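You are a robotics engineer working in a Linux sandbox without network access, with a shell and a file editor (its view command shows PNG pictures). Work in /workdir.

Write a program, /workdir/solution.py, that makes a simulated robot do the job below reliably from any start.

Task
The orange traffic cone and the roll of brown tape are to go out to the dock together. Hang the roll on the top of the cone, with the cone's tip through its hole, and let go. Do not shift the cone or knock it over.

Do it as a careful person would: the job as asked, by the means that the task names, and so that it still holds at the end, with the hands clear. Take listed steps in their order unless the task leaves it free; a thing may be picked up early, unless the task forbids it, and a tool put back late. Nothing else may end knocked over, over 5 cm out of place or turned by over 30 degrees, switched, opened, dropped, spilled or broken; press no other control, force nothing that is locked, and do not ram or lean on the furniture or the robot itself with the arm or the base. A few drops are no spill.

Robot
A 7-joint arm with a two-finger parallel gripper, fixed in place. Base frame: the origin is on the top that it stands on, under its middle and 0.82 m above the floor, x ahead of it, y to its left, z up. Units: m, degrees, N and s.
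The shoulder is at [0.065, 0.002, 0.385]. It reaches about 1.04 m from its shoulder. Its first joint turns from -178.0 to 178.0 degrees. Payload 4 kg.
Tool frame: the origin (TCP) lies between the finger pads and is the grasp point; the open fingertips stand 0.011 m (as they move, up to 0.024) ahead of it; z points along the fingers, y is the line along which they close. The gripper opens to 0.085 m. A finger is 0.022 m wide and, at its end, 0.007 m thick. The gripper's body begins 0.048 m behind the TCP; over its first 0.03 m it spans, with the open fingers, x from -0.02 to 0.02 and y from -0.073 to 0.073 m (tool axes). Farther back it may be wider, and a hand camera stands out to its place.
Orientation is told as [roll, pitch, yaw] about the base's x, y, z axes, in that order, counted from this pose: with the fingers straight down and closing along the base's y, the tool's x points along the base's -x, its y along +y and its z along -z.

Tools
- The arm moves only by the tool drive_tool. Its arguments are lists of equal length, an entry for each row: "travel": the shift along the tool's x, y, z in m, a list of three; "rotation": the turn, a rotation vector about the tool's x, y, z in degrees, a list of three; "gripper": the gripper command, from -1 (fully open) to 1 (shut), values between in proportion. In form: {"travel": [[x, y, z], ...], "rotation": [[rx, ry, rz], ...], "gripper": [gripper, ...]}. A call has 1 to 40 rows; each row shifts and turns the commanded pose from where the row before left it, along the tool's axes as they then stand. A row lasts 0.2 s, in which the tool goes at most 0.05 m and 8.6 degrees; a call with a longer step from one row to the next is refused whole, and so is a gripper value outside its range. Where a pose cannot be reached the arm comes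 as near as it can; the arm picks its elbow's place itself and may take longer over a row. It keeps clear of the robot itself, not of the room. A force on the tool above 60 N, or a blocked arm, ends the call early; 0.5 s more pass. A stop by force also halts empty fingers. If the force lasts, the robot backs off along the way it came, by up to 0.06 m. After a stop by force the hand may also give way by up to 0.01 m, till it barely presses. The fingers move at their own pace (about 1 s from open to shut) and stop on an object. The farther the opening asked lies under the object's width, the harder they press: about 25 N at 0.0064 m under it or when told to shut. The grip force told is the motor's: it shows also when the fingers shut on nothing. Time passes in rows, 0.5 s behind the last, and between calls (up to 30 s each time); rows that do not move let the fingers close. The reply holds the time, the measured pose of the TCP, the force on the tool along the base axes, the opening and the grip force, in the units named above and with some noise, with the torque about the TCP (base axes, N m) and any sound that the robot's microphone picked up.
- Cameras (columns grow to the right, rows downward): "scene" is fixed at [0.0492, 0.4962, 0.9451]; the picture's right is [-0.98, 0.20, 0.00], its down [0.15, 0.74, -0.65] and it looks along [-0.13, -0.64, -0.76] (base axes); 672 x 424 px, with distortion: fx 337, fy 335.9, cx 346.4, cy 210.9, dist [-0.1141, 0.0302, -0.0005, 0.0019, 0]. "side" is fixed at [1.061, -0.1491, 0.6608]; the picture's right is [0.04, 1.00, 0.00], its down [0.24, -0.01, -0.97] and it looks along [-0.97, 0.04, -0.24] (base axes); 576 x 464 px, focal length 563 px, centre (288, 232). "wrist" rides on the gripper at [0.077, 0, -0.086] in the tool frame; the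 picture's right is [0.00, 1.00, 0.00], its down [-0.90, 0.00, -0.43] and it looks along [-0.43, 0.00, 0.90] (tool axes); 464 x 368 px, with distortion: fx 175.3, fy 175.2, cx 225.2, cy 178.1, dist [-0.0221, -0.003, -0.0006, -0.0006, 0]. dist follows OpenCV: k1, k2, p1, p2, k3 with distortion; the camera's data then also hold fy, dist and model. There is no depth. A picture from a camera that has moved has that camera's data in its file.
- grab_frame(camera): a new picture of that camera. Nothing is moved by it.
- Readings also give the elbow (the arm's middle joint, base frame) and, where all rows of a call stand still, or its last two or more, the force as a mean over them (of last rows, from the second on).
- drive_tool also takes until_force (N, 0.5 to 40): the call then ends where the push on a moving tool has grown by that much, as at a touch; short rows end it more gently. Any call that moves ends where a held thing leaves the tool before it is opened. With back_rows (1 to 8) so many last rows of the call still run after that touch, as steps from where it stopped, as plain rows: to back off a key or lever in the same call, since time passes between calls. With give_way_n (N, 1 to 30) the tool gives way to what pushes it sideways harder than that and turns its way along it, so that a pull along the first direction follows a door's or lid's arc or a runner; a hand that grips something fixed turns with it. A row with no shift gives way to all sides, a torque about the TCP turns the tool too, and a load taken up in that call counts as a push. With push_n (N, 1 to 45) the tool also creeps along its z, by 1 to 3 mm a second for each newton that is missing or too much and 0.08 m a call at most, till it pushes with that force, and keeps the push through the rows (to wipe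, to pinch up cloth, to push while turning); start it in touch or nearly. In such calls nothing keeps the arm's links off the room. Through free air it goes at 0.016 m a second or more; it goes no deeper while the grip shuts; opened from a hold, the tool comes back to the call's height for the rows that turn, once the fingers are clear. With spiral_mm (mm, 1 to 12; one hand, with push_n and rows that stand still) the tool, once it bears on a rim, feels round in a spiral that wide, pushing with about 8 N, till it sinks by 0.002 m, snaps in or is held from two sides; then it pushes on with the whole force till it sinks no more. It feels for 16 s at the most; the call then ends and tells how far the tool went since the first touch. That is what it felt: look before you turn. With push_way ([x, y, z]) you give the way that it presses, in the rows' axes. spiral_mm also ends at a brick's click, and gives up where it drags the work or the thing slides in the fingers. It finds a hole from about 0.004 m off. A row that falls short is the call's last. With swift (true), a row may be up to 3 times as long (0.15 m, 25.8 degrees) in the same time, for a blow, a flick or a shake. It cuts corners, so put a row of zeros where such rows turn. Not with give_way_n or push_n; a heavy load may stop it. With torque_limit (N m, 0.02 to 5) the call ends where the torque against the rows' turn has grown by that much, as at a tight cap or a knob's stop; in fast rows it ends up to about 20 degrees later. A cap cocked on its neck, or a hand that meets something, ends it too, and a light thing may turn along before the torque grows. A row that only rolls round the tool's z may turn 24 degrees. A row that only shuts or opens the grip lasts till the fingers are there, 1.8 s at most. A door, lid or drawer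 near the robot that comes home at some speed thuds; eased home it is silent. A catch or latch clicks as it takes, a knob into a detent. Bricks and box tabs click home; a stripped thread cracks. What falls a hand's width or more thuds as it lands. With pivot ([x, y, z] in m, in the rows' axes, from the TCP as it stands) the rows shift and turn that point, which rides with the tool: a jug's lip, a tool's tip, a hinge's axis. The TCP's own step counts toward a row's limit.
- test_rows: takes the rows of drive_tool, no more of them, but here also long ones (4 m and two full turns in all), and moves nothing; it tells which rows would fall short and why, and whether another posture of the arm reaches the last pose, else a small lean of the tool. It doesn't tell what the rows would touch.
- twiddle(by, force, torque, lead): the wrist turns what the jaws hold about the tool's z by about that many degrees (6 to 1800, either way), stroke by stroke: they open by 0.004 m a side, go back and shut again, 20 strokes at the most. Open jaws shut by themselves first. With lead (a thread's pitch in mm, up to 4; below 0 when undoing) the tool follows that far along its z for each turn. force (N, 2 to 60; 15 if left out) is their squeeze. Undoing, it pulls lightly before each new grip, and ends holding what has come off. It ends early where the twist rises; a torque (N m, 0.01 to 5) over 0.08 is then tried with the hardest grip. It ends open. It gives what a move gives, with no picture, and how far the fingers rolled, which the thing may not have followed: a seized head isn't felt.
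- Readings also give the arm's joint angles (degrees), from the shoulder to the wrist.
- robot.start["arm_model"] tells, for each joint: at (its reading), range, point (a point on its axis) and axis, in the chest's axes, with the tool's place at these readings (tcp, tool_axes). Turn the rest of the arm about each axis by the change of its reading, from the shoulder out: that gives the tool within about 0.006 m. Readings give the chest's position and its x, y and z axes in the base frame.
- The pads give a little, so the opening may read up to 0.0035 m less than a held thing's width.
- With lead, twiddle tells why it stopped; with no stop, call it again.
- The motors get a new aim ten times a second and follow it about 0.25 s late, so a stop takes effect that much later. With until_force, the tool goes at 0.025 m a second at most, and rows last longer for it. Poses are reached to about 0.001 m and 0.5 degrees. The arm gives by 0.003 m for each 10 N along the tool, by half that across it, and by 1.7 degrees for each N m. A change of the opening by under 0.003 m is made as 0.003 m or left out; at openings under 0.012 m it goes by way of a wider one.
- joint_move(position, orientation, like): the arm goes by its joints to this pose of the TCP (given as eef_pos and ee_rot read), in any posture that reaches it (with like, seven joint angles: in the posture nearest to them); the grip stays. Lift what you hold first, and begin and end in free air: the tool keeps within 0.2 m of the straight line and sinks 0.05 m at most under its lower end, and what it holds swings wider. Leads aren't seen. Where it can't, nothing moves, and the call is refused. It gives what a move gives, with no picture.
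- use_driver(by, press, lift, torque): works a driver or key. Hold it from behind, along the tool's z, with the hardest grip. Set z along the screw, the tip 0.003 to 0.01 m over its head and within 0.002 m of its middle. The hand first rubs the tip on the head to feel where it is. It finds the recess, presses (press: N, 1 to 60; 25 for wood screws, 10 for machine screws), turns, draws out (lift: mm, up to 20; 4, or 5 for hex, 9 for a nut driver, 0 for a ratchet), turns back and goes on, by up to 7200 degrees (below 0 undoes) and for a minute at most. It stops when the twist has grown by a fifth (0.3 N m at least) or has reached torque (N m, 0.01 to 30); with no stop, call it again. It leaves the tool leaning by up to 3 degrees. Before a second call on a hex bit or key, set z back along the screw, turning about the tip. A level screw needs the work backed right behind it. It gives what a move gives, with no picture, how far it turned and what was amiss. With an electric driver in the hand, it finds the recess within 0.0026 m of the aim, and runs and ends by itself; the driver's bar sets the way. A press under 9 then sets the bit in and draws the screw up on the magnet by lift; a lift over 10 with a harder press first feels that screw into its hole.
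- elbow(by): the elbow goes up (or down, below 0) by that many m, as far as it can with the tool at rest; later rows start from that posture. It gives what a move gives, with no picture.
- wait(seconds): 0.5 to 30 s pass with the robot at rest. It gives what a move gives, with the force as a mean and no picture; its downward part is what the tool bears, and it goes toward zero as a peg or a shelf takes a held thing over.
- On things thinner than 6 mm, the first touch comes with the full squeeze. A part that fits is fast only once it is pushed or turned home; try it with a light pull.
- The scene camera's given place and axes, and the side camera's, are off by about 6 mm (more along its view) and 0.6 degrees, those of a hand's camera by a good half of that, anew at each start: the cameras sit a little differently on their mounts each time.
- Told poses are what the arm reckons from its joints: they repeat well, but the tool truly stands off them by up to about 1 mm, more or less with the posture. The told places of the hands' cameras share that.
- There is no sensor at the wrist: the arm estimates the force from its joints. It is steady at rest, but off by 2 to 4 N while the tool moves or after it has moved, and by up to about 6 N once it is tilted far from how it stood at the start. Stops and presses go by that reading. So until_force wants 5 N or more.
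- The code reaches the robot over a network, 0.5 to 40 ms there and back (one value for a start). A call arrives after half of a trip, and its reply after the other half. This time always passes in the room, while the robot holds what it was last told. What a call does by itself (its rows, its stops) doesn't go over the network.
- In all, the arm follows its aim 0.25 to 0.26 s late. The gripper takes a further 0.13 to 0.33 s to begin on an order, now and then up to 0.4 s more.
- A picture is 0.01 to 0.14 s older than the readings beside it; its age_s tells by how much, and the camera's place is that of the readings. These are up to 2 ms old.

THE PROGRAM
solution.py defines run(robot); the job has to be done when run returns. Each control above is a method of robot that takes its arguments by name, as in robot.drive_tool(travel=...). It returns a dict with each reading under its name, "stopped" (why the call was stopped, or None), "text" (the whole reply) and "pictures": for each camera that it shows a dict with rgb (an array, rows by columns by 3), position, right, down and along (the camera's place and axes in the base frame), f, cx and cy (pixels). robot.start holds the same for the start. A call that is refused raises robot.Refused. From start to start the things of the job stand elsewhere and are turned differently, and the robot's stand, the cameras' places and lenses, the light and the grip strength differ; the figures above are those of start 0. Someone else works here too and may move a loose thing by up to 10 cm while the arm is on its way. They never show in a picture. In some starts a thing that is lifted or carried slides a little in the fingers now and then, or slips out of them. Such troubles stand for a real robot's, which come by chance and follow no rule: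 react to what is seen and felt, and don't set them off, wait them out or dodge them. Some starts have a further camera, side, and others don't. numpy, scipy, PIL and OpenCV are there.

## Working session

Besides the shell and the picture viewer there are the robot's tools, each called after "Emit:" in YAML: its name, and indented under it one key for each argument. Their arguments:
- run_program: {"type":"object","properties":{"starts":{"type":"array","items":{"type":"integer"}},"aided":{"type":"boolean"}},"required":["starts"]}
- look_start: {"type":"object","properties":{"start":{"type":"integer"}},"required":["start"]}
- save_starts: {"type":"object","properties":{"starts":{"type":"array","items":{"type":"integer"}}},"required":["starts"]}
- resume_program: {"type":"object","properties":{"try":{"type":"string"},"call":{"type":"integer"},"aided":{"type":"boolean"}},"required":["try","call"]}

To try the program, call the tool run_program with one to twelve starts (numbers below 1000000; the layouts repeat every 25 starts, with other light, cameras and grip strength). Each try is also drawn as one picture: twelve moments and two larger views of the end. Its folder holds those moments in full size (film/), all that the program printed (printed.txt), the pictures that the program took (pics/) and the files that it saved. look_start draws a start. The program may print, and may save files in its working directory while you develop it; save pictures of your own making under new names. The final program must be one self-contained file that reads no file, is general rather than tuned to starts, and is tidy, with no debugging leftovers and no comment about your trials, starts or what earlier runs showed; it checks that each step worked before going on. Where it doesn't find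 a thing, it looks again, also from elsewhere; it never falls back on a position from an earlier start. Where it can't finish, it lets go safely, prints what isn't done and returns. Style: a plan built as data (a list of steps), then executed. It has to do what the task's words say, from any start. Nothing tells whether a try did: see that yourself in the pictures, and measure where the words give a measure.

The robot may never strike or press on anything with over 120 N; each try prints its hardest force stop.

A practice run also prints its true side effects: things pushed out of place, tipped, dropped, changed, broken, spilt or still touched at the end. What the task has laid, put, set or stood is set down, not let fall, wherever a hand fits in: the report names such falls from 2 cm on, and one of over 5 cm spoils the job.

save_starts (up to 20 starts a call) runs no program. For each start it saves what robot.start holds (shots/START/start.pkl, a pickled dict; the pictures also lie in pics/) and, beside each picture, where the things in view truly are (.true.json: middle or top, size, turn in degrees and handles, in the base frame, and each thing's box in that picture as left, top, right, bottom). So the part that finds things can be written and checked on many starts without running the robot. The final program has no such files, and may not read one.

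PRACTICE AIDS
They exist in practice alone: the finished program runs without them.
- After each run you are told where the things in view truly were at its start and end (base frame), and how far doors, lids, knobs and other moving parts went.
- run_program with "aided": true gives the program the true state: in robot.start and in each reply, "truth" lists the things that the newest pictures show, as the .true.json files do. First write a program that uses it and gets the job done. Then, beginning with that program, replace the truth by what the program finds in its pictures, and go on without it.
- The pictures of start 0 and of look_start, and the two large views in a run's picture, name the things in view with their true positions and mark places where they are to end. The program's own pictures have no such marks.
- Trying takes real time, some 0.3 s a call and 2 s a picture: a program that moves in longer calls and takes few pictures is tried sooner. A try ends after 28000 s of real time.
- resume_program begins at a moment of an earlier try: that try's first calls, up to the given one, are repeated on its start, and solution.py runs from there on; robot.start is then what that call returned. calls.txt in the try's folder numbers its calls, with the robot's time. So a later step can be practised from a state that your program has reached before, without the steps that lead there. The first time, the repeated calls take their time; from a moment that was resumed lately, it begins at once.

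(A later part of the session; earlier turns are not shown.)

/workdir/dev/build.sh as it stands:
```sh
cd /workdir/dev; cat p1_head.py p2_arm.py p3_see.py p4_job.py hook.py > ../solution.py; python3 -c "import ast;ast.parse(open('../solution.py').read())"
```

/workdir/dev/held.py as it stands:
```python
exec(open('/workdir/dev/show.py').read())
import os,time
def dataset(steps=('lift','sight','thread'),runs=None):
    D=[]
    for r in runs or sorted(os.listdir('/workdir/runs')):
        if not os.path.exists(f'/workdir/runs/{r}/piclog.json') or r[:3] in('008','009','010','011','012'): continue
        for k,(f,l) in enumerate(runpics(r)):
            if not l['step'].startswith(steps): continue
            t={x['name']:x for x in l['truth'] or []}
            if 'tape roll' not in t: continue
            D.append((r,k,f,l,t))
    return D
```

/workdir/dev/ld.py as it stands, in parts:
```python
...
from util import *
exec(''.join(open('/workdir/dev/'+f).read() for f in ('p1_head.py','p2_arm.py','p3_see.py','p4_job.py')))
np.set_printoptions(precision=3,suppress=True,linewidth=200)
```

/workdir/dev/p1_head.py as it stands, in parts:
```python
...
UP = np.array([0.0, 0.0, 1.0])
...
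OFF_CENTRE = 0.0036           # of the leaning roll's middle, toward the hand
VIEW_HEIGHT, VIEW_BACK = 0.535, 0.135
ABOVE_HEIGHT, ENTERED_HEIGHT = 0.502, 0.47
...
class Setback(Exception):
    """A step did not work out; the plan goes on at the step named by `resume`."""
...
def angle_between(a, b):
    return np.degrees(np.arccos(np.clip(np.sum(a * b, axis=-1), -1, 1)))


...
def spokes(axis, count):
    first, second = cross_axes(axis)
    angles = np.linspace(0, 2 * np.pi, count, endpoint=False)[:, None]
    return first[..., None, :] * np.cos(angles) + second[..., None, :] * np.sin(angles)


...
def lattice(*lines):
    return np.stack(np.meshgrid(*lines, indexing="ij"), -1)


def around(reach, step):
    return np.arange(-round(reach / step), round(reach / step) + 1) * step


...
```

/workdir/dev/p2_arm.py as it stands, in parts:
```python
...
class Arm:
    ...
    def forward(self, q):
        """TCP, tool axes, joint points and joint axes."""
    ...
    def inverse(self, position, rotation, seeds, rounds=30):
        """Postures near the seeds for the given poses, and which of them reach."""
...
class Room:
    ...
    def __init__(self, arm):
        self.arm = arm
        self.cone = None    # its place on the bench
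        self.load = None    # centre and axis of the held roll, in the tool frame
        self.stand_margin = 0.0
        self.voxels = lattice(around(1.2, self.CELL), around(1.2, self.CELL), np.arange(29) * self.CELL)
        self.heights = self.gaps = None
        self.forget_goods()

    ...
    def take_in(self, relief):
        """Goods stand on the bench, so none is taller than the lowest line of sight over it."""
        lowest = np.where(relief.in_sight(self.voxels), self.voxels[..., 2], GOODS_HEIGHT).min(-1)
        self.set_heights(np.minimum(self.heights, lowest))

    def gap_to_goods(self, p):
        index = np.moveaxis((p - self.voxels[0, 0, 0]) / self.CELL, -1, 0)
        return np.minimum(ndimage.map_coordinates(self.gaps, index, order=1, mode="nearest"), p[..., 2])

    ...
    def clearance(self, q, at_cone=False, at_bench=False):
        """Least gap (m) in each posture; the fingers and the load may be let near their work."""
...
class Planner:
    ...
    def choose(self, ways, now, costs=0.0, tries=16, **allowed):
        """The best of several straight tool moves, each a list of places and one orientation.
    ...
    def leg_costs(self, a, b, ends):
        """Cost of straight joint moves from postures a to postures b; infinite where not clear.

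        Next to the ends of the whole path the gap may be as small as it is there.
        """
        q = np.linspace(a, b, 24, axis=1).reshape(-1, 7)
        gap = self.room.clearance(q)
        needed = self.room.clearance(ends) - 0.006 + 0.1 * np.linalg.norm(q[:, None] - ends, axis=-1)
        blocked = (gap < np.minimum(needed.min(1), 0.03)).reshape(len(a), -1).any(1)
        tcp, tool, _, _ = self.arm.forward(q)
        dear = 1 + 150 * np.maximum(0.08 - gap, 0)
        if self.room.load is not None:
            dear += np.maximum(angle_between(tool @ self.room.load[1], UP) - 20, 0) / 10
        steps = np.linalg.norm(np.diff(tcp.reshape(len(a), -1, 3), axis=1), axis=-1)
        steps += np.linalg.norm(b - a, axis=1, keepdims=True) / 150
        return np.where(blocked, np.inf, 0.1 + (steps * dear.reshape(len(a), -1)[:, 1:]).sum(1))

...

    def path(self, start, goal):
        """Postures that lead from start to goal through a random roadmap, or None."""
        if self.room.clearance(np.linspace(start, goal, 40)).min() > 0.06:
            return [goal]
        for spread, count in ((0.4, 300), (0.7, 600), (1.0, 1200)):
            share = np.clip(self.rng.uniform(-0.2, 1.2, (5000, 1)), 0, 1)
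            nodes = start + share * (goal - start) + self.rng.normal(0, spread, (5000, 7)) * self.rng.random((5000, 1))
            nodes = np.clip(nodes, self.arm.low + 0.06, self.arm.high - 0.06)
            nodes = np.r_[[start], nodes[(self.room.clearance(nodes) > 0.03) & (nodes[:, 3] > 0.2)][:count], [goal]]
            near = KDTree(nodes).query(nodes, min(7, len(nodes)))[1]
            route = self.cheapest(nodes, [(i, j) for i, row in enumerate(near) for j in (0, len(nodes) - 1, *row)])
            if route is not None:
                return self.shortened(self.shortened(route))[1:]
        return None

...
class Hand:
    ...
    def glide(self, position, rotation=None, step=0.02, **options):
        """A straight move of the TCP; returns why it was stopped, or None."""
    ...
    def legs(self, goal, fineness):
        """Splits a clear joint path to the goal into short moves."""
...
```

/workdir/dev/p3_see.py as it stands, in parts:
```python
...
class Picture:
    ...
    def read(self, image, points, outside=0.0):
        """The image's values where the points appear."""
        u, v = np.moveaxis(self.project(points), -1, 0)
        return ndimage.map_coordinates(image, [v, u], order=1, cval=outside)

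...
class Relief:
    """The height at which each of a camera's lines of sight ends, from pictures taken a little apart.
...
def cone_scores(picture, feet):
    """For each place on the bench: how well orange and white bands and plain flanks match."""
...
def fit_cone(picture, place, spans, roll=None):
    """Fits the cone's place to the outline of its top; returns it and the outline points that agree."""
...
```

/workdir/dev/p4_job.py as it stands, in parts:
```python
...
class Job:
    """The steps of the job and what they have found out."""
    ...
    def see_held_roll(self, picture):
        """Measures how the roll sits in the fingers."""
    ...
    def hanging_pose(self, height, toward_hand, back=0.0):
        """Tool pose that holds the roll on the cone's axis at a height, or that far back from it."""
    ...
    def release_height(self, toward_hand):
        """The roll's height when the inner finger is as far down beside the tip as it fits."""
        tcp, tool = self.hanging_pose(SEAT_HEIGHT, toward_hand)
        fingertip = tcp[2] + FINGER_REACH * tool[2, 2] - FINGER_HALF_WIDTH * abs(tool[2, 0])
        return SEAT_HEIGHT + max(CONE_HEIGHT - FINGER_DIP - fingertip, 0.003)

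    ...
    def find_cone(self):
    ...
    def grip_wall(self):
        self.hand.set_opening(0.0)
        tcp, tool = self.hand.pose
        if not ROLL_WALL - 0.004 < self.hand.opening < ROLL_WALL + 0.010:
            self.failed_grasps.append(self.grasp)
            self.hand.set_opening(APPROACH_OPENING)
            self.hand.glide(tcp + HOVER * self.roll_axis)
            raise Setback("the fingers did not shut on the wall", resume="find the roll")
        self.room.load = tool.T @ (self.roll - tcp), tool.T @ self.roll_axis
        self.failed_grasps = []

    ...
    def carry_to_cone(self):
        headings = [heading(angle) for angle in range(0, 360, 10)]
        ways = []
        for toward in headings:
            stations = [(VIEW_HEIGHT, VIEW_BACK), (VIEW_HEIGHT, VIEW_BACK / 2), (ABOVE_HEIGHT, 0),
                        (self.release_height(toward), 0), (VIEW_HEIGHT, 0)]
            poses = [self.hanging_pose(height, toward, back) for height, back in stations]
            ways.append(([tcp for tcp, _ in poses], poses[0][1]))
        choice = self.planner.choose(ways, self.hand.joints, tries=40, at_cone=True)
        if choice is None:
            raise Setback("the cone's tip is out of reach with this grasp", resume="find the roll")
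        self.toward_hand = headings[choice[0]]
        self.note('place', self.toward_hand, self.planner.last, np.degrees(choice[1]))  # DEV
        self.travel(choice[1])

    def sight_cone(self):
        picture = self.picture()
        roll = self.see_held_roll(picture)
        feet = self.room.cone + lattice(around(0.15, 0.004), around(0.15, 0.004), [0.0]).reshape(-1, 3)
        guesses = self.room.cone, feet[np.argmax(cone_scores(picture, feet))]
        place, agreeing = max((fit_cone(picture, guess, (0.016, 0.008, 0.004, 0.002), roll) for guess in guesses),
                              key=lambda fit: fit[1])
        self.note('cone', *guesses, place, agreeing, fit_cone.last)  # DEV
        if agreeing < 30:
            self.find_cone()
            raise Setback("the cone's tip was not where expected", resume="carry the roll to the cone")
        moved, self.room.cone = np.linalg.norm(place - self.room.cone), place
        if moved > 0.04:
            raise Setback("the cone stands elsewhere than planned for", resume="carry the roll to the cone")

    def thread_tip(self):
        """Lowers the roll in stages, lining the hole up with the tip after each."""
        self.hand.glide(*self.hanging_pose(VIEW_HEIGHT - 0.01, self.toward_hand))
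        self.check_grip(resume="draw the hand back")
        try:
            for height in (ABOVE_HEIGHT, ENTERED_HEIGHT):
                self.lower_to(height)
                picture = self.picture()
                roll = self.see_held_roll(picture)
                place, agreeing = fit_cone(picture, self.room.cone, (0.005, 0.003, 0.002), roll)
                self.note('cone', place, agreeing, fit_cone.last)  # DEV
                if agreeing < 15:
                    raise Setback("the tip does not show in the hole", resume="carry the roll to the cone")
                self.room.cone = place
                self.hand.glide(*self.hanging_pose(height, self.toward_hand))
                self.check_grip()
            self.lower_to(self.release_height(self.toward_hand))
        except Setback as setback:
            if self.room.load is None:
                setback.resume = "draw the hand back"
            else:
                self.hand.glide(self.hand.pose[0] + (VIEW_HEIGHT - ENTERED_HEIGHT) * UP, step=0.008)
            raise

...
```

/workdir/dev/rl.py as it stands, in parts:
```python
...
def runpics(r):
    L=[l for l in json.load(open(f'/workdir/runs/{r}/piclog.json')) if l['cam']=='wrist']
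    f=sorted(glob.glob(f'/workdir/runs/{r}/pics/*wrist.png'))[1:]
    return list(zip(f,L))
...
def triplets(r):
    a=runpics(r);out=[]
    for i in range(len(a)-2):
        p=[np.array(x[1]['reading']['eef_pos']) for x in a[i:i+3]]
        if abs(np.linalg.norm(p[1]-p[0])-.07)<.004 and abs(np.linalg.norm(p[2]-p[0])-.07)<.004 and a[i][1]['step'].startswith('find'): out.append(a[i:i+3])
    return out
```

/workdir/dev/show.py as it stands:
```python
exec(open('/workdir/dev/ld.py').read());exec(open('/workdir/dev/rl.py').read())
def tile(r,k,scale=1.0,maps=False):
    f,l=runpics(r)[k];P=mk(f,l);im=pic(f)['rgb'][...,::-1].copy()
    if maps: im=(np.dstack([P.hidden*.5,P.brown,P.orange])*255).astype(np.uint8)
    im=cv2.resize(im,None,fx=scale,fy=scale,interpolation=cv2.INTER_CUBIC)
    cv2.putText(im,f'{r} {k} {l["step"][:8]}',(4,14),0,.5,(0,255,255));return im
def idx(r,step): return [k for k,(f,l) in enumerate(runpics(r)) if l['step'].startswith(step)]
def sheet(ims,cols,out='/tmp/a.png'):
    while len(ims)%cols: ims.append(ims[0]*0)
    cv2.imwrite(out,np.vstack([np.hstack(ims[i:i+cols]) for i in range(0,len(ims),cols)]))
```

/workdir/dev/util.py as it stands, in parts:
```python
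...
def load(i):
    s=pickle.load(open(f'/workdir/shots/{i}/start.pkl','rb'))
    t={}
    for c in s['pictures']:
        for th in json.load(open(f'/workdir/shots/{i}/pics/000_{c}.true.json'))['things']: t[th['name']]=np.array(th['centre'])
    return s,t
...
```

```bash
cd /workdir/dev; python3 - <<'E'
s=open('p2_arm.py').read()
s=s.replace('''        self.load = None    # centre and axis of the held roll, in the tool frame
''','''        self.load = None    # centre and axis of the held roll, in the tool frame
        self.source = None  # where the held roll lay
''')
s=s.replace('''    def gap_to_goods(self, p):''','''    def to_lane(self, p):
        """Level shifts from points to the line between the roll's place and the cone, which has the bench under it."""
        along = (self.cone - self.source) * [1, 1, 0]
        share = np.clip((p - self.source) @ along / (along @ along + 1e-6), 0, 1)
        return (self.source + share[..., None] * along - p) * [1, 1, 0]

    def gap_to_goods(self, p):''')
s=s.replace('''        if self.room.load is not None:
            dear += np.maximum(angle_between(tool @ self.room.load[1], UP) - 20, 0) / 10
''','''        if self.room.load is not None:
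            centre, axis = self.room.load
            dear += np.maximum(angle_between(tool @ axis, UP) - 20, 0) / 10
            dear += 40 * np.maximum(np.linalg.norm(self.room.to_lane(tcp + tool @ centre), axis=1) - 0.03, 0)
''')
s=s.replace('''        if self.room.clearance(np.linspace(start, goal, 40)).min() > 0.06:
            return [goal]
''','''        if self.room.load is None and self.room.clearance(np.linspace(start, goal, 40)).min() > 0.06:
            return [goal]
''')
s=s.replace('''            nodes = np.clip(nodes, self.arm.low + 0.06, self.arm.high - 0.06)
''','''            nodes = np.clip(nodes, self.arm.low + 0.06, self.arm.high - 0.06)
            if self.room.load is not None:
                tcp, tool, _, _ = self.arm.forward(nodes[::2])
                over_lane = tcp + self.room.to_lane(tcp + tool @ self.room.load[0])
                nodes[::2] = self.arm.inverse(over_lane, tool, nodes[::2], rounds=6)[0]
''')
open('p2_arm.py','w').write(s)
s=open('p4_job.py').read()
s=s.replace('''        self.room.load = tool.T @ (self.roll - tcp), tool.T @ self.roll_axis
        self.failed_grasps = []''','''        self.room.load, self.room.source = (tool.T @ (self.roll - tcp), tool.T @ self.roll_axis), self.roll
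        self.failed_grasps = []''')
s=s.replace('''        choice = self.planner.choose(ways, self.hand.joints, tries=40, at_cone=True)
''','''        views = np.array([places[0] + tool @ self.room.load[0] for places, tool in ways])
        costs = 15 * np.linalg.norm(self.room.to_lane(views), axis=1)
        choice = self.planner.choose(ways, self.hand.joints, costs, tries=40, at_cone=True)
''')
open('p4_job.py','w').write(s)
E
cat > t5.py <<'E'
exec(open('/workdir/dev/held.py').read())
class Fake:
    Refused=RuntimeError
    def __init__(s,st): s.start=st
Job.note=lambda s,*a,**k:None
for r in sorted(os.listdir('/workdir/runs')):
    if r[:3] not in ('014','015'): continue
    n=int(r.split('start')[1])
    if n>34: continue
    a=runpics(r);job=Job(Fake(load(n)[0]))
    for t in triplets(r): job.room.take_in(Relief([mk(*x) for x in t]))
    for (f,l),(g,m) in zip(a,a[1:]):
        if l['step'].startswith('lift') and m['step'].startswith('sight'):
            t={x['name']:np.array(x['centre']) for x in l['truth']};u={x['name']:np.array(x['centre']) for x in m['truth']}
            job.hand.reading=l['reading'];tcp,tool=job.hand.pose
            job.room.load=tool.T@(t['tape roll']-tcp),tool.T@UP;job.room.source=t['tape roll'];job.room.cone=u['traffic cone']*[1,1,0]
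            out=[]
            job.travel=lambda goal: out.extend(job.hand.legs(goal,1))
            t0=time.time();job.carry_to_cone()
            Q=np.r_[[job.hand.joints],out];q=np.linspace(Q[:-1],Q[1:],5,axis=1).reshape(-1,7)
            T,R,_,_=job.arm.forward(q);p=T+R@job.room.load[0];d=100*np.linalg.norm(job.room.to_lane(p),axis=1)
            print(r,len(out),'legs max %.0f end %.0f'%(d.max(),d[-1]),'tilt',angle_between(R@job.room.load[1],UP).max().round(),'gap %.3f'%job.room.clearance(q)[3:].min(),np.round(job.planner.last,3),'q',np.degrees(Q[-1]).round().astype(int),'dq',np.degrees(np.abs(np.diff(Q,axis=0)).sum(0)).round().astype(int),'%.1fs'%(time.time()-t0))
E
python3 t5.py
```

```text
014_start10 5 legs max 14 end 14 tilt 18.0 gap 0.061 [ 0.067 23.129  2.419] q [ 43 -46   2 107   7  88   2] dq [ 12 111  54  31  50  50  67] 1.0s
014_start12 4 legs max 14 end 14 tilt 16.0 gap 0.060 [ 0.078 19.902  2.34 ] q [ -61   49 -110   66   32   97   28] dq [52 48 75 17 19 57 55] 0.9s
014_start14 5 legs max 14 end 14 tilt 19.0 gap 0.062 [ 0.078 22.165  2.366] q [ 20 -31  42  98  -9  95  81] dq [20 86 11 16 53 67 39] 1.0s
014_start16 4 legs max 13 end 13 tilt 17.0 gap 0.069 [ 0.078 15.17   2.265] q [ 72 -28  62  90  -7 102  97] dq [69 74 60  7 39 56 23] 1.0s
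014_start17 5 legs max 14 end 14 tilt 20.0 gap 0.064 [ 0.078 25.604  2.367] q [ 24 -41   3 107  12  84 -30] dq [  9 104  27  47  19  45  14] 1.0s
014_start18 6 legs max 14 end 14 tilt 22.0 gap 0.041 [ 0.076 30.062  2.317] q [ 13 -34   6 107   3  76 -10] dq [39 88 27 29  9 57 10] 1.0s
014_start3 4 legs max 14 end 14 tilt 21.0 gap 0.056 [ 0.079 24.127  2.494] q [ 38 -30  59  92  -4  93  57] dq [ 24 117  37  14  63  16 105] 1.0s
014_start7 5 legs max 14 end 14 tilt 12.0 gap 0.060 [ 0.078 15.705  2.249] q [-15   3  21  82 -32 101  89] dq [24 55 23 33 32 59 31] 1.0s
014_start8 4 legs max 14 end 14 tilt 23.0 gap 0.055 [ 0.078 32.006  2.364] q [ 25 -35  26 104   0  80  17] dq [11 99 27 30 39 44 37] 0.9s
014_start9 6 legs max 14 end 14 tilt 18.0 gap 0.069 [ 0.077 17.57   2.387] q [ 17 -20  53  93 -15  99  79] dq [34 88 13 22 68 65 44] 1.0s
015_start19 4 legs max 14 end 14 tilt 11.0 gap 0.060 [ 0.077 16.172  2.309] q [ -95   34 -106   81    2  101   66] dq [63 52 63 24 19 45 44] 0.9s
015_start20 5 legs max 14 end 14 tilt 19.0 gap 0.044 [ 0.078 23.292  2.465] q [ 40 -39  40  99  -2  94  45] dq [ 13 118  42  26  58  35  80] 0.9s
015_start21 4 legs max 14 end 14 tilt 13.0 gap 0.060 [ 0.078 26.927  2.347] q [ 21 -36  20 105  -3  81  39] dq [20 85 13 18 46 67 36] 1.0s
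015_start22 4 legs max 14 end 14 tilt 13.0 gap 0.061 [ 0.061 20.359  2.343] q [  3 -22  42  98 -17  97  73] dq [33 69 52 25 25 73 16] 0.9s
015_start23 4 legs max 14 end 14 tilt 23.0 gap 0.062 [ 0.078 16.055  2.405] q [ 60 -49   0 107  24 101 -53] dq [ 20 112  32  43  24  30  59] 1.0s
015_start24 5 legs max 14 end 14 tilt 21.0 gap 0.051 [ 0.064 16.157  2.374] q [  4 -27  36 100 -16 101  74] dq [ 32  95 109  84  29  43  18] 0.9s
015_start26 6 legs max 14 end 14 tilt 11.0 gap 0.065 [ 0.078 24.598  2.361] q [ 13 -29  45  97  -9  92  56] dq [19 93 21 40 30 57 30] 0.9s
015_start27 5 legs max 14 end 14 tilt 29.0 gap 0.049 [ 0.064 18.998  2.467] q [  5 -23  46  97 -15  98  73] dq [ 24  65  34  34 108 102  16] 1.1s
015_start28 5 legs max 14 end 14 tilt 44.0 gap 0.062 [ 0.063 20.891  2.431] q [ 61 -41   0 107  27  96 -41] dq [ 39 113  51  56  55  69  81] 1.0s
015_start29 8 legs max 11 end 0 tilt 51.0 gap 0.069 [ 0.078 15.989  0.639] q [ -74   57 -152   97   31  101   -9] dq [170  52 205  56  36  41 141] 1.0s
015_start31 5 legs max 14 end 14 tilt 23.0 gap 0.052 [ 0.061 29.362  2.364] q [  6 -28  -3 105  22  83 -60] dq [75 78 74 47 60 56 89] 0.9s
```

```bash
cd /workdir/dev; python3 - <<'E'
s=open('p2_arm.py').read()
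s=s.replace('''                tcp, tool, _, _ = self.arm.forward(nodes[::2])
                over_lane = tcp + self.room.to_lane(tcp + tool @ self.room.load[0])
                nodes[::2] = self.arm.inverse(over_lane, tool, nodes[::2], rounds=6)[0]
''','''                nodes[::2] = self.level_over_lane(nodes[::2])
''')
s=s.replace('''    def path(self, start, goal):''','''    def level_over_lane(self, q):
        """Postures near the given ones that hold the roll level and over the lane."""
        centre, axis = self.room.load
        tcp, tool, _, _ = self.arm.forward(q)
        level = Rotation.from_rotvec(np.cross(tool @ axis, UP)).as_matrix() @ tool
        return self.arm.inverse(tcp + self.room.to_lane(tcp + level @ centre), level, q, rounds=6)[0]

    def path(self, start, goal):''')
s=s.replace("dear += np.maximum(angle_between(tool @ axis, UP) - 20, 0) / 10","dear += np.maximum(angle_between(tool @ axis, UP) - 15, 0) / 6")
open('p2_arm.py','w').write(s)
s=open('p4_job.py').read()
s=s.replace('''        views = np.array([places[0] + tool @ self.room.load[0] for places, tool in ways])
        costs = 15 * np.linalg.norm(self.room.to_lane(views), axis=1)
        choice = self.planner.choose(ways, self.hand.joints, costs, tries=40, at_cone=True)
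''','''        choice = self.planner.choose(ways, self.hand.joints, tries=40, at_cone=True)
''')
s=s.replace('''            stations = [(VIEW_HEIGHT, VIEW_BACK), (VIEW_HEIGHT, VIEW_BACK / 2), (ABOVE_HEIGHT, 0),
                        (self.release_height(toward), 0), (VIEW_HEIGHT, 0)]
''','''            stations = [(VIEW_HEIGHT, 0), (VIEW_HEIGHT, VIEW_BACK / 2), (VIEW_HEIGHT, VIEW_BACK),
                        (ABOVE_HEIGHT, 0), (self.release_height(toward), 0)]
''')
old=s[s.index('    def sight_cone(self):'):s.index('    def thread_tip(self):')]
new='''    def sight_cone(self):
        """Looks for the tip through the hole and, if it is not there, past the roll."""
        feet = self.room.cone + lattice(around(0.15, 0.004), around(0.15, 0.004), [0.0]).reshape(-1, 3)
        for back in (0, VIEW_BACK):
            if back:
                self.hand.glide(*self.hanging_pose(VIEW_HEIGHT, self.toward_hand, back))
            picture = self.picture()
            roll = self.see_held_roll(picture)
            guesses = [self.room.cone, *(self.room.cone + 0.014 * spokes(UP, 6))]
            guesses.append(feet[np.argmax(cone_scores(picture, feet))])
            place, agreeing = max((fit_cone(picture, guess, (0.012, 0.006, 0.003, 0.002), roll) for guess in guesses),
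                                  key=lambda fit: fit[1])
            self.note('cone', guesses[0], guesses[-1], place, agreeing, fit_cone.last)  # DEV
            if agreeing >= 35:
                break
        else:
            self.find_cone()
            raise Setback("the cone's tip was not where expected", resume="carry the roll to the cone")
        moved, self.room.cone = np.linalg.norm(place - self.room.cone), place
        if moved > 0.04:
            raise Setback("the cone stands elsewhere than planned for", resume="carry the roll to the cone")

'''
s=s.replace(old,new)
open('p4_job.py','w').write(s)
E
python3 t5.py; sh build.sh
```

```text
014_start10 4 legs max 4 end 0 tilt 19.0 gap 0.014 [ 0.067 23.062  0.338] q [ 50 -28   3 105  10  73  -4] dq [21 93 52 29 53 35 25] 0.9s
014_start12 4 legs max 4 end 0 tilt 8.0 gap 0.015 [ 0.078 26.154  0.24 ] q [-46  35 -83  64  18  82  24] dq [37 62 48 15 22 53 33] 0.9s
014_start14 4 legs max 2 end 0 tilt 8.0 gap 0.014 [ 0.078 22.448  0.295] q [ 20 -26  22 102 -15  83  64] dq [24 81 13 19 47 73 13] 0.9s
014_start16 4 legs max 3 end 0 tilt 6.0 gap 0.014 [ 0.078 16.049  0.255] q [ 19 -25   8 103 -26  89  78] dq [22 71 26 45 21 92 49] 0.9s
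014_start17 4 legs max 3 end 0 tilt 6.0 gap 0.015 [ 0.078 25.649  0.281] q [ 24 -25  18 102  10  70 -17] dq [13 88 12 42 17 60 59] 1.0s
014_start18 5 legs max 3 end 0 tilt 6.0 gap 0.015 [ 0.067 29.088  0.231] q [ 16 -17   9 100   8  66 -20] dq [13 71 54 75 33 60  9] 0.9s
014_start3 4 legs max 4 end 0 tilt 16.0 gap 0.014 [ 0.079 27.813  0.417] q [ 46 -22  54  94  -6  78  37] dq [ 16 109  51  15  71  21  85] 0.8s
014_start7 5 legs max 4 end 0 tilt 6.0 gap 0.015 [ 0.078 15.585  0.191] q [  0   7  15  78 -33  91  71] dq [ 7 48 12 48 29 66 46] 0.8s
014_start8 4 legs max 4 end 0 tilt 12.0 gap 0.015 [ 0.078 31.939  0.277] q [ 36 -18  36  97  -5  70  19] dq [ 4 81 14 23 34 37 54] 0.8s
014_start9 5 legs max 4 end 0 tilt 6.0 gap 0.014 [ 0.078 15.258  0.309] q [ 41 -11  57  90 -22  92  72] dq [27 73 12 45 62 76 42] 0.9s
015_start19 4 legs max 2 end 0 tilt 6.0 gap 0.015 [ 0.077 16.064  0.263] q [ -85   22 -100   85   -9   90   62] dq [53 43 53 48 21 64 38] 0.9s
015_start20 4 legs max 5 end 0 tilt 13.0 gap 0.015 [ 0.078 23.365  0.388] q [ 47 -25  38  99  -9  80  40] dq [ 29 104  43  40  51  58  97] 0.9s
015_start21 4 legs max 3 end 0 tilt 6.0 gap 0.015 [ 0.078 27.641  0.264] q [ 29 -21  20 101  -9  72  43] dq [26 70 21 40 40 91 25] 0.8s
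015_start22 4 legs max 1 end 0 tilt 6.0 gap 0.014 [ 0.062 20.729  0.273] q [  8 -14  29  96 -23  85  59] dq [24 61 40 43 19 77 30] 0.8s
015_start23 4 legs max 2 end 0 tilt 13.0 gap 0.015 [ 0.078 19.462  0.36 ] q [ 61 -40  23 105  30  84 -37] dq [  9 102   8  41  30  33  74] 0.8s
015_start24 4 legs max 2 end 0 tilt 16.0 gap 0.015 [ 0.061 18.686  0.316] q [  2 -23  14 102 -21  84  49] dq [12 91 36 55 21 27 31] 0.8s
015_start26 5 legs max 2 end 0 tilt 6.0 gap 0.015 [ 0.068 23.538  0.279] q [ 10 -14  36  95 -20  83  54] dq [22 78 13 38 41 77 28] 0.8s
015_start27 7 legs max 3 end 0 tilt 6.0 gap 0.015 [ 0.07  15.18   0.397] q [ 19 -11  44  93 -24  91  70] dq [ 15  53  33  55 116  97  82] 0.9s
015_start28 6 legs max 3 end 0 tilt 8.0 gap 0.015 [ 0.063 24.79   0.359] q [ 55 -26  16 103  26  77 -25] dq [25 98 38 64 46 35 61] 0.8s
015_start29 8 legs max 6 end 0 tilt 13.0 gap 0.015 [ 0.069 24.525  0.5  ] q [ 23 -25   3 103  -4  71  -1] dq [ 96 112  29  81  61  65 177] 0.9s
015_start31 4 legs max 4 end 0 tilt 12.0 gap 0.015 [ 0.06  29.352  0.33 ] q [  7 -18  19  99  21  70 -42] dq [61 67 40 61 50 68 41] 0.8s
```

```bash
cd /workdir/dev; sed -i 's/VIEW_HEIGHT, VIEW_BACK = 0.535, 0.135/VIEW_HEIGHT, VIEW_BACK = 0.55, 0.135/' p1_head.py; sed -i "s/'gap %.3f'%job.room.clearance(q)\[3:\].min()/(100*(job.room.gap_to_cone(p)-.06))[::2].round().astype(int)/; s/,'dq',np.degrees(np.abs(np.diff(Q,axis=0)).sum(0)).round().astype(int)//" t5.py; python3 t5.py; sh build.sh
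```

```text
014_start10 5 legs max 5 end 0 tilt 12.0 [18 20 23 22 18 16 11  8  8  9 10  6  3] [ 0.066 23.06   0.337] q [ 50 -28   3 102  10  76  -4] 0.8s
014_start12 4 legs max 3 end 0 tilt 6.0 [13 19 19 18 13 10  8 10  8  5] [ 0.078 24.526  0.241] q [-44  34 -82  61  17  84  24] 0.9s
014_start14 4 legs max 2 end 0 tilt 8.0 [23 28 29 27 19 16 10 11  9  5] [ 0.078 20.216  0.296] q [ 20 -25  22  99 -15  85  63] 0.9s
014_start16 4 legs max 3 end 0 tilt 6.0 [13 19 22 21 19 17 13 10  8  4] [ 0.062 15.323  0.265] q [  7 -27  -1 102 -28  90  70] 0.8s
014_start17 4 legs max 1 end 0 tilt 14.0 [24 28 29 26 20 17 11  8  6  4] [ 0.078 25.653  0.279] q [ 24 -24  17  99  10  72 -17] 0.8s
014_start18 5 legs max 3 end 0 tilt 6.0 [17 22 27 30 30 29 23 16 13  8  6  4  3] [ 0.066 29.08   0.233] q [ 17 -17   9  97   8  69 -20] 0.8s
014_start3 4 legs max 4 end 0 tilt 16.0 [13 17 20 19 16 14 10 10  8  4] [ 0.079 25.569  0.414] q [ 45 -21  53  91  -6  80  37] 0.9s
014_start7 4 legs max 3 end 0 tilt 6.0 [10 19 17 16 12 11  9 10  8  5] [ 0.06  19.966  0.205] q [  8   3  22  80 -31  87  60] 0.9s
014_start8 4 legs max 4 end 0 tilt 9.0 [18 22 23 21 16 13  8  9  7  4] [ 0.078 31.946  0.277] q [ 35 -17  36  94  -6  73  19] 0.8s
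014_start9 5 legs max 4 end 0 tilt 6.0 [15 18 22 23 20 18 15 12 11 10 10  6  3] [ 0.078 18.245  0.314] q [ 37 -16  49  91 -17  88  57] 0.8s
015_start19 3 legs max 3 end 0 tilt 16.0 [ 4 10 12 12 10 11  7  3] [ 0.066 18.251  0.333] q [ 10 -14  20  94 -24  86  55] 0.8s
015_start20 4 legs max 4 end 0 tilt 11.0 [24 25 25 22 15 12 11 10  8  4] [ 0.078 21.232  0.386] q [ 47 -25  38  96  -9  83  39] 0.9s
015_start21 4 legs max 3 end 0 tilt 6.0 [11 19 21 19 13 10  9 10  8  5] [ 0.078 27.634  0.267] q [ 30 -21  20  98  -9  74  42] 0.9s
015_start22 4 legs max 1 end 0 tilt 6.0 [10 16 18 18 14 12  8 10  8  5] [ 0.061 18.319  0.277] q [  8 -14  29  93 -23  87  58] 0.9s
015_start23 4 legs max 1 end 0 tilt 11.0 [16 22 22 20 14 11  7  8  7  5] [ 0.078 17.673  0.357] q [ 62 -39  23 102  30  86 -36] 0.8s
015_start24 4 legs max 2 end 0 tilt 16.0 [25 31 37 38 37 36 26 17 12  5] [ 0.061 16.607  0.314] q [  2 -23  14  99 -21  87  48] 0.9s
015_start26 4 legs max 3 end 0 tilt 6.0 [34 36 38 36 30 27 20 16 12  6] [ 0.078 22.682  0.278] q [ 20 -16  42  92 -16  84  48] 0.7s
015_start27 6 legs max 3 end 0 tilt 7.0 [11 15 17 17 17 16 20 21 20 17 15 10  7  6  4] [ 0.062 16.754  0.402] q [  8 -14  33  93 -22  89  59] 0.8s
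015_start28 5 legs max 3 end 0 tilt 6.0 [13 20 26 27 26 26 21 16 14 10  8  5  3] [ 0.062 22.928  0.356] q [ 55 -26  16 100  26  79 -25] 0.8s
015_start29 7 legs max 6 end 0 tilt 12.0 [40 40 39 37 35 34 31 27 26 22 21 16 12 10  9  9  5  3] [ 0.068 24.519  0.499] q [ 23 -25   3 100  -4  73  -1] 0.8s
015_start31 4 legs max 6 end 0 tilt 14.0 [12 21 27 27 25 23 18 14 11  6] [ 0.064 19.444  0.335] q [ 22 -14  20  94  33  84 -73] 0.7s
```

```bash
cd /workdir/dev; python3 - <<'E'
s=open('p2_arm.py').read()
s=s.replace('''        self.source = None  # where the held roll lay
''','''        self.lane = None    # from where the held roll lay to the cone: a line with the bench under it
''')
old=s[s.index('    def to_lane(self, p):'):s.index('    def gap_to_goods(self, p):')]
new='''    def to_lane(self, p):
        """Level shifts from points to the lane."""
        start, end = self.lane
        along = (end - start) * [1, 1, 0]
        share = np.clip((p - start) @ along / (along @ along + 1e-6), 0, 1)
        return (start + share[..., None] * along - p) * [1, 1, 0]

'''
s=s.replace(old,new)
open('p2_arm.py','w').write(s)
s=open('p4_job.py').read()
s=s.replace('''        self.room.load, self.room.source = (tool.T @ (self.roll - tcp), tool.T @ self.roll_axis), self.roll
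''','''        self.room.load = tool.T @ (self.roll - tcp), tool.T @ self.roll_axis
        self.room.lane = self.roll, self.room.cone
''')
open('p4_job.py','w').write(s)
E
sed -i "s/job.room.source=t\['tape roll'\]/job.room.lane=t['tape roll'],u['traffic cone']/" t5.py; sh build.sh
```

```text
(no output)
```

Emit:
run_program:
  starts: [19,36,30,32,33,34,35,37,38,39,40,41]
  aided: true

```text
start 19: the program ran to its end; ended at 93 s after 72 calls; force stops 0; side effects: none; picture: runs/016_start19/film.png
truly, at the start (base frame, m): tape roll middle [0.658, 0.049, 0.024], turned 147.0 degrees; traffic cone middle [0.321, 0.105, 0.23], turned 13.0 degrees
truly, at the end (base frame, m): tape roll middle [0.319, 0.107, 0.43], turned 71.0 degrees; traffic cone middle [0.321, 0.105, 0.23], turned 13.0 degrees
   14 survey 1.5339 [0.6578 0.0474 0.024 ] [0. 0. 1.] true [0.658 0.049 0.024] 0
   14 grasp [ 0.2009 -0.9796  0.    ] 1 30.0 [ 0.0585 39.1959  0.6653] [-10.0118  43.2844  -8.9136 105.6434 -39.4071   3.3253  55.3932] 
   27 place [ 0.6428 -0.766   0.    ] [ 0.067  21.1646  0.2806] [ 10.3885 -17.4711  15.0365  96.2388 -22.1371  83.1459  47.8457] 
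   ! 28 joint_move 35.6 [0.6587, 0.0514, 0.3893] 0.0 heard: thud
carry the roll to the cone: the roll slipped out of the fingers
   39 survey 1.6037 [0.7191 0.1335 0.024 ] [0. 0. 1.] true [0.722 0.134 0.024] 0
   39 grasp [-0.6638  0.7479  0.    ] -1 30.0 [ 0.0594 39.9002  0.3641] [-14.1545  53.985  -35.6531  91.8226  33.9762  17.6743   8.4976] 
   52 place [-0.766   0.6428  0.    ] [ 0.0743 23.7215  0.3141] [ 21.1916 -27.569   -2.9587 100.9306  -9.4373  77.2964  22.9354] 
Done: the roll hangs on the cone.

start 36: the program ran to its end; ended at 129 s after 98 calls; force stops 0; side effects: none; picture: runs/016_start36/film.png
truly, at the start (base frame, m): tape roll middle [0.309, 0.643, 0.024], turned -119.0 degrees; traffic cone middle [0.223, 0.215, 0.23], turned -103.0 degrees
truly, at the end (base frame, m): tape roll middle [0.224, 0.212, 0.431], turned -34.0 degrees; traffic cone middle [0.223, 0.215, 0.23], turned -103.0 degrees
   14 survey 1.5551 [0.3085 0.6402 0.024 ] [0. 0. 1.] true [0.309 0.643 0.024] 0
   14 grasp [ 0.6638 -0.7479  0.    ] 1 20.0 [ 0.0465 33.9168  2.5915] [ 84.0015  52.7175  26.6668  79.8336 -20.7455  34.0205 -13.2278] 
lift the roll: the roll slipped out of the fingers
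   38 survey 1.6136 [0.2882 0.6606 0.024 ] [0. 0. 1.] true [0.284 0.656 0.024] 0
   38 grasp [-0.0594 -0.9982  0.    ] 1 30.0 [ 0.0359 25.442   2.578 ] [  86.4739   59.7704    5.4398   63.0922   29.7136   59.3329 -103.0793] 
   51 place [ 0.5   -0.866  0.   ] [ 0.0741 16.7455  0.3225] [101.328  -35.8139  17.7449 101.8621  27.9828  87.0436 -42.1465] 
   OFF 52 [ 70.  43.  -6.  84.  34.  43. -72.] [81.6, 53.7, 2.3, 70.8, 31.3, 53.6, -93.5] from [87.5, 59.1, 6.9, 64.4, 28.0, 58.6, -102.5]
   ! 52 joint_move 67.4 [0.3, 0.5974, 0.1807] 0.0 heard: thud
carry the roll to the cone: the roll slipped out of the fingers
   64 survey 1.5864 [0.3232 0.652  0.024 ] [0. 0. 1.] true [0.316 0.645 0.024] 0
   64 grasp [ 0.4476 -0.8942  0.    ] 1 30.0 [ 0.048  35.2579  1.4453] [ 82.5403  52.0725  12.707   82.631   26.7554  28.6381 -71.4866] 
   77 place [ 0.5   -0.866  0.   ] [ 0.0773 21.0332  0.2885] [ 83.236  -32.9447  15.2731 101.6724  18.4247  81.4626 -28.3041] 
Done: the roll hangs on the cone.

start 30: the program ran to its end; ended at 102 s after 77 calls; force stops 0; side effects: none; picture: runs/016_start30/film.png
truly, at the start (base frame, m): tape roll middle [0.73, 0.12, 0.024], turned 22.0 degrees; traffic cone middle [0.306, 0.017, 0.23], turned -64.0 degrees
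truly, at the end (base frame, m): tape roll middle [0.306, 0.014, 0.431], turned 94.0 degrees; traffic cone middle [0.306, 0.017, 0.23], turned -64.0 degrees
   14 survey 1.6059 [0.7265 0.1194 0.024 ] [0. 0. 1.] true [0.73  0.12  0.024] 0
   14 grasp [ 0.5506  0.8348 -0.    ] -1 30.0 [ 0.0439 28.7028  2.1074] [ 40.6891  61.1715  36.4019  69.6762  -9.4752  38.108  -52.6078] 
lift the roll: the roll slipped out of the fingers
   40 survey 1.4834 [0.7492 0.1272 0.024 ] [0. 0. 1.] true [0.746 0.125 0.024] 0
   40 grasp [-0.8942 -0.4476  0.    ] 1 30.0 [ 0.0434 24.8728  2.5772] [-141.663   -65.1434 -139.048    61.9603   -8.1066   55.6756  -78.6795] 
   OFF 45 [-129.  -25. -127.   69.    7.   65.  -63.] [-125.9, -27.4, -120.0, 68.9, 1.8, 65.6, -59.7] from [-115.4, -6.7, -111.3, 72.9, 11.2, 69.6, -53.1]
   57 place [ 0.1736 -0.9848  0.    ] [ 0.0767 17.6281  0.3711] [-131.0975   37.6625 -145.9964   97.7665   13.9565   83.0983    4.5614] 
   OFF 58 [-143.  -34. -143.   70.   -4.   68.  -51.] [-139.6, -35.5, -136.7, 70.2, -9.1, 68.7, -48.0] from [-139.9, -66.1, -134.6, 62.2, -13.2, 56.6, -75.5]
Done: the roll hangs on the cone.

start 32: the program ran to its end; ended at 64 s after 52 calls; force stops 0; side effects: none; picture: runs/016_start32/film.png
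truly, at the start (base frame, m): tape roll middle [0.729, 0.052, 0.024], turned -37.0 degrees; traffic cone middle [0.436, 0.107, 0.23], turned -84.0 degrees
truly, at the end (base frame, m): tape roll middle [0.435, 0.11, 0.431], turned 14.0 degrees; traffic cone middle [0.436, 0.107, 0.23], turned -84.0 degrees
   13 survey 1.5772 [0.7301 0.055  0.024 ] [0. 0. 1.] true [0.729 0.052 0.024] 0
   13 grasp [-0.7479 -0.6638  0.    ] 1 20.0 [ 0.0622 32.3392  1.2988] [ -11.9869   61.2445  -47.3506   76.6785   69.1958   64.1881 -100.7466] 
straddle its wall: the roll has moved
   20 grasp [0.3158 0.9488 0.    ] -1 30.0 [ 0.0592 35.2015  0.8205] [-12.1247  57.9834 -37.2053  82.4742  78.0975  41.4602 -81.4991] 
   32 place [-0.6428  0.766   0.    ] [ 0.0786 15.0044  0.3412] [ -52.8862   33.9935 -132.7679   92.6103   50.0491   90.464   -40.2458] 
Done: the roll hangs on the cone.

start 33: the program ran to its end; ended at 51 s after 46 calls; force stops 0; side effects: none; picture: runs/016_start33/film.png
truly, at the start (base frame, m): tape roll middle [0.751, 0.138, 0.024], turned 127.0 degrees; traffic cone middle [0.408, 0.057, 0.23], turned -136.0 degrees
truly, at the end (base frame, m): tape roll middle [0.408, 0.055, 0.429], turned -170.0 degrees; traffic cone middle [0.408, 0.057, 0.23], turned -136.0 degrees
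   13 survey 1.615 [0.7524 0.1403 0.024 ] [0. 0. 1.] true [0.751 0.138 0.024] 0
   13 grasp [-0.8942 -0.4476  0.    ] 1 30.0 [ 0.0585 24.2966  0.3644] [ 35.8651  62.6453  27.0849  60.8479   7.2062  57.584  -90.2946] 
   26 place [-0.1736 -0.9848  0.    ] [ 0.0782 28.2504  0.3047] [ 51.1682 -23.2091  29.3483  97.167   19.618   73.2723 -24.7501] 
Done: the roll hangs on the cone.

start 34: the program ran to its end; ended at 62 s after 48 calls; force stops 0; side effects: none; picture: runs/016_start34/film.png
truly, at the start (base frame, m): tape roll middle [0.688, 0.095, 0.024], turned -156.0 degrees; traffic cone middle [0.332, 0.04, 0.23], turned 118.0 degrees
truly, at the end (base frame, m): tape roll middle [0.332, 0.038, 0.429], turned -64.0 degrees; traffic cone middle [0.332, 0.04, 0.23], turned 118.0 degrees
   13 survey 1.6135 [0.6899 0.0967 0.024 ] [0. 0. 1.] true [0.688 0.095 0.024] 0
   13 grasp [-0.9982  0.0594  0.    ] 1 30.0 [ 0.0572 22.7018  0.8625] [ 43.2355  70.1231  53.3349  57.6986 -21.0695  76.0297 -99.9842] 
   28 place [-0.1736 -0.9848  0.    ] [ 0.0786 20.409   0.3781] [ 49.7507 -35.0113  20.1053 101.5515  22.5037  82.291  -29.3911] 
Done: the roll hangs on the cone.

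start 35: the program ran to its end; ended at 93 s after 71 calls; force stops 0; side effects: none; picture: runs/016_start35/film.png
truly, at the start (base frame, m): tape roll middle [0.704, 0.195, 0.024], turned 44.0 degrees; traffic cone middle [0.319, 0.12, 0.23], turned -108.0 degrees
truly, at the end (base frame, m): tape roll middle [0.318, 0.122, 0.43], turned 41.0 degrees; traffic cone middle [0.319, 0.12, 0.23], turned -108.0 degrees
   14 survey 1.6005 [0.71   0.1967 0.024 ] [0. 0. 1.] true [0.704 0.195 0.024] 0
   14 grasp [-0.8348  0.5506  0.    ] -1 30.0 [ 0.0606 37.7952  0.3769] [ -6.0221  52.993  -26.5645  87.8102  -4.0462  21.9898  53.1174] 
lift the roll: the roll slipped out of the fingers
   38 survey 1.5759 [0.7076 0.2034 0.024 ] [0. 0. 1.] true [0.707 0.202 0.024] 0
   38 grasp [-0.6638  0.7479  0.    ] -1 30.0 [ 0.0617 39.505   0.3207] [-14.3896  61.7702 -53.5477  91.0277  72.6485  29.7429 -27.6197] 
   51 place [-0.766   0.6428  0.    ] [ 0.0742 23.699   0.3749] [ 28.0339 -27.7272  -1.9151 100.7213  -2.5335  76.9292  10.7327] 
Done: the roll hangs on the cone.

start 37: the program ran to its end; ended at 64 s after 51 calls; force stops 0; side effects: none; picture: runs/016_start37/film.png
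truly, at the start (base frame, m): tape roll middle [0.87, 0.104, 0.024], turned -133.0 degrees; traffic cone middle [0.535, 0.126, 0.23], turned -170.0 degrees
truly, at the end (base frame, m): tape roll middle [0.537, 0.124, 0.43], turned -97.0 degrees; traffic cone middle [0.535, 0.126, 0.23], turned -170.0 degrees
   15 survey 1.5927 [0.8765 0.1133 0.024 ] [0. 0. 1.] true [0.87  0.104 0.024] 0
   15 grasp [ 0.2009 -0.9796  0.    ] 1 30.0 [ 0.0125 18.1244  5.3234] [-10.456   71.6226 -42.177   48.4789  49.6097  42.0546 -14.2185] 
   29 place [ 0.6428 -0.766   0.    ] [ 0.0776 26.1789  0.2415] [-46.4115  36.8624 -92.826   64.3578  26.7224  84.134   16.0849] 
Done: the roll hangs on the cone.

start 38: the program ran to its end; ended at 74 s after 54 calls; force stops 0; side effects: none; picture: runs/016_start38/film.png
truly, at the start (base frame, m): tape roll middle [0.054, -0.286, 0.024], turned 69.0 degrees; traffic cone middle [0.417, 0.311, 0.23], turned 110.0 degrees
truly, at the end (base frame, m): tape roll middle [0.415, 0.31, 0.43], turned -42.0 degrees; traffic cone middle [0.417, 0.311, 0.23], turned 110.0 degrees
   15 survey 1.596 [ 0.0594 -0.2882  0.024 ] [0. 0. 1.] true [ 0.054 -0.286  0.024] 0
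   15 grasp [ 0.2009 -0.9796  0.    ] -1 30.0 [ 0.0631 17.1205  0.9251] [-19.5888  52.1645  62.6064 127.5889 -30.5929  30.0318 -69.5221] 
   29 place [-1.  0.  0.] [ 0.0602 35.1135  0.4413] [ 70.4666  -1.0709  33.3644  82.2271 -13.7627  73.9293  42.2284] 
Done: the roll hangs on the cone.

start 39: the program ran to its end; ended at 66 s after 50 calls; force stops 0; side effects: none; picture: runs/016_start39/film.png
truly, at the start (base frame, m): tape roll middle [0.784, 0.219, 0.024], turned -169.0 degrees; traffic cone middle [0.349, 0.033, 0.23], turned -54.0 degrees
truly, at the end (base frame, m): tape roll middle [0.348, 0.031, 0.43], turned -124.0 degrees; traffic cone middle [0.349, 0.033, 0.23], turned -54.0 degrees
   13 survey 1.5778 [0.784 0.215 0.024] [0. 0. 1.] true [0.784 0.219 0.024] 0
   13 grasp [-0.7479 -0.6638  0.    ] 1 30.0 [ 0.0059 20.8536  6.0394] [ 36.6083  64.92    23.7996  53.9688   9.1495  55.6751 -80.6075] 
   28 place [-0.1736 -0.9848  0.    ] [ 0.0766 23.6822  0.322 ] [ 44.2113 -31.6415  21.3944 101.0978  20.2125  78.2315 -27.4032] 
Done: the roll hangs on the cone.

start 40: the program ran to its end; ended at 66 s after 50 calls; force stops 0; side effects: none; picture: runs/016_start40/film.png
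truly, at the start (base frame, m): tape roll middle [0.894, 0.09, 0.024], turned 25.0 degrees; traffic cone middle [0.503, 0.128, 0.23], turned -98.0 degrees
truly, at the end (base frame, m): tape roll middle [0.501, 0.128, 0.429], turned 59.0 degrees; traffic cone middle [0.503, 0.128, 0.23], turned -98.0 degrees
   13 survey 1.5931 [0.9094 0.0859 0.024 ] [0. 0. 1.] true [0.894 0.09  0.024] 0
   13 grasp [-0.6638  0.7479  0.    ] -1 42.0 [ 0.0306 19.2777  4.9209] [ -8.0077  68.5257 -15.8214  52.8824 -28.5868  32.6036  68.202 ] 
   27 place [-1.  0.  0.] [ 0.0745 18.5097  0.2531] [-21.9026   0.8945  -9.9655  89.8177 -43.4442  82.2989  90.82  ] 
Done: the roll hangs on the cone.

start 41: the program ran to its end; ended at 86 s after 71 calls; force stops 0; side effects: none; picture: runs/016_start41/film.png
truly, at the start (base frame, m): tape roll middle [0.619, 0.176, 0.024], turned 91.0 degrees; traffic cone middle [0.277, 0.17, 0.23], turned 93.0 degrees
truly, at the end (base frame, m): tape roll middle [0.279, 0.169, 0.431], turned 54.0 degrees; traffic cone middle [0.277, 0.17, 0.23], turned 93.0 degrees
   14 survey 1.4965 [0.6227 0.1833 0.024 ] [0. 0. 1.] true [0.619 0.176 0.024] 0
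   14 grasp [-0.9982  0.0594  0.    ] -1 30.0 [ 0.0667 40.7083  0.4072] [  6.9244  47.3562   6.9956  93.7489 -50.1657  48.2373 121.805 ] 
   27 place [-0.9848  0.1736  0.    ] [ 0.0659 16.7039  0.2812] [  9.5757 -27.8021  -0.9506 101.049  -24.1852  88.0714  60.4148] 
   OFF 28 [  9.  30.   7.  89. -40.  64. 103.] [6.0, 35.8, 3.9, 91.3, -42.3, 56.3, 109.2] from [4.3, 47.3, 4.2, 93.8, -47.1, 47.7, 120.7]
   ! 28 joint_move 33.5 [0.5714, 0.1952, 0.275] 0.0 heard: thud
carry the roll to the cone: the roll slipped out of the fingers
   38 survey 1.4814 [0.4679 0.2607 0.024 ] [0. 0. 1.] true [0.468 0.254 0.024] 0
   38 grasp [ 0.7479  0.6638 -0.    ] 1 30.0 [ 0.0585 32.3787  0.2946] [  2.5591  57.6017 -28.2941  76.9416  -4.9765  60.156  113.4863] 
   51 place [ 0.866 -0.5    0.   ] [ 0.0766 15.1547  0.2936] [ 26.0326 -13.5039  21.8992  92.548  -23.1588  89.8471  60.3023] 
Done: the roll hangs on the cone.
```

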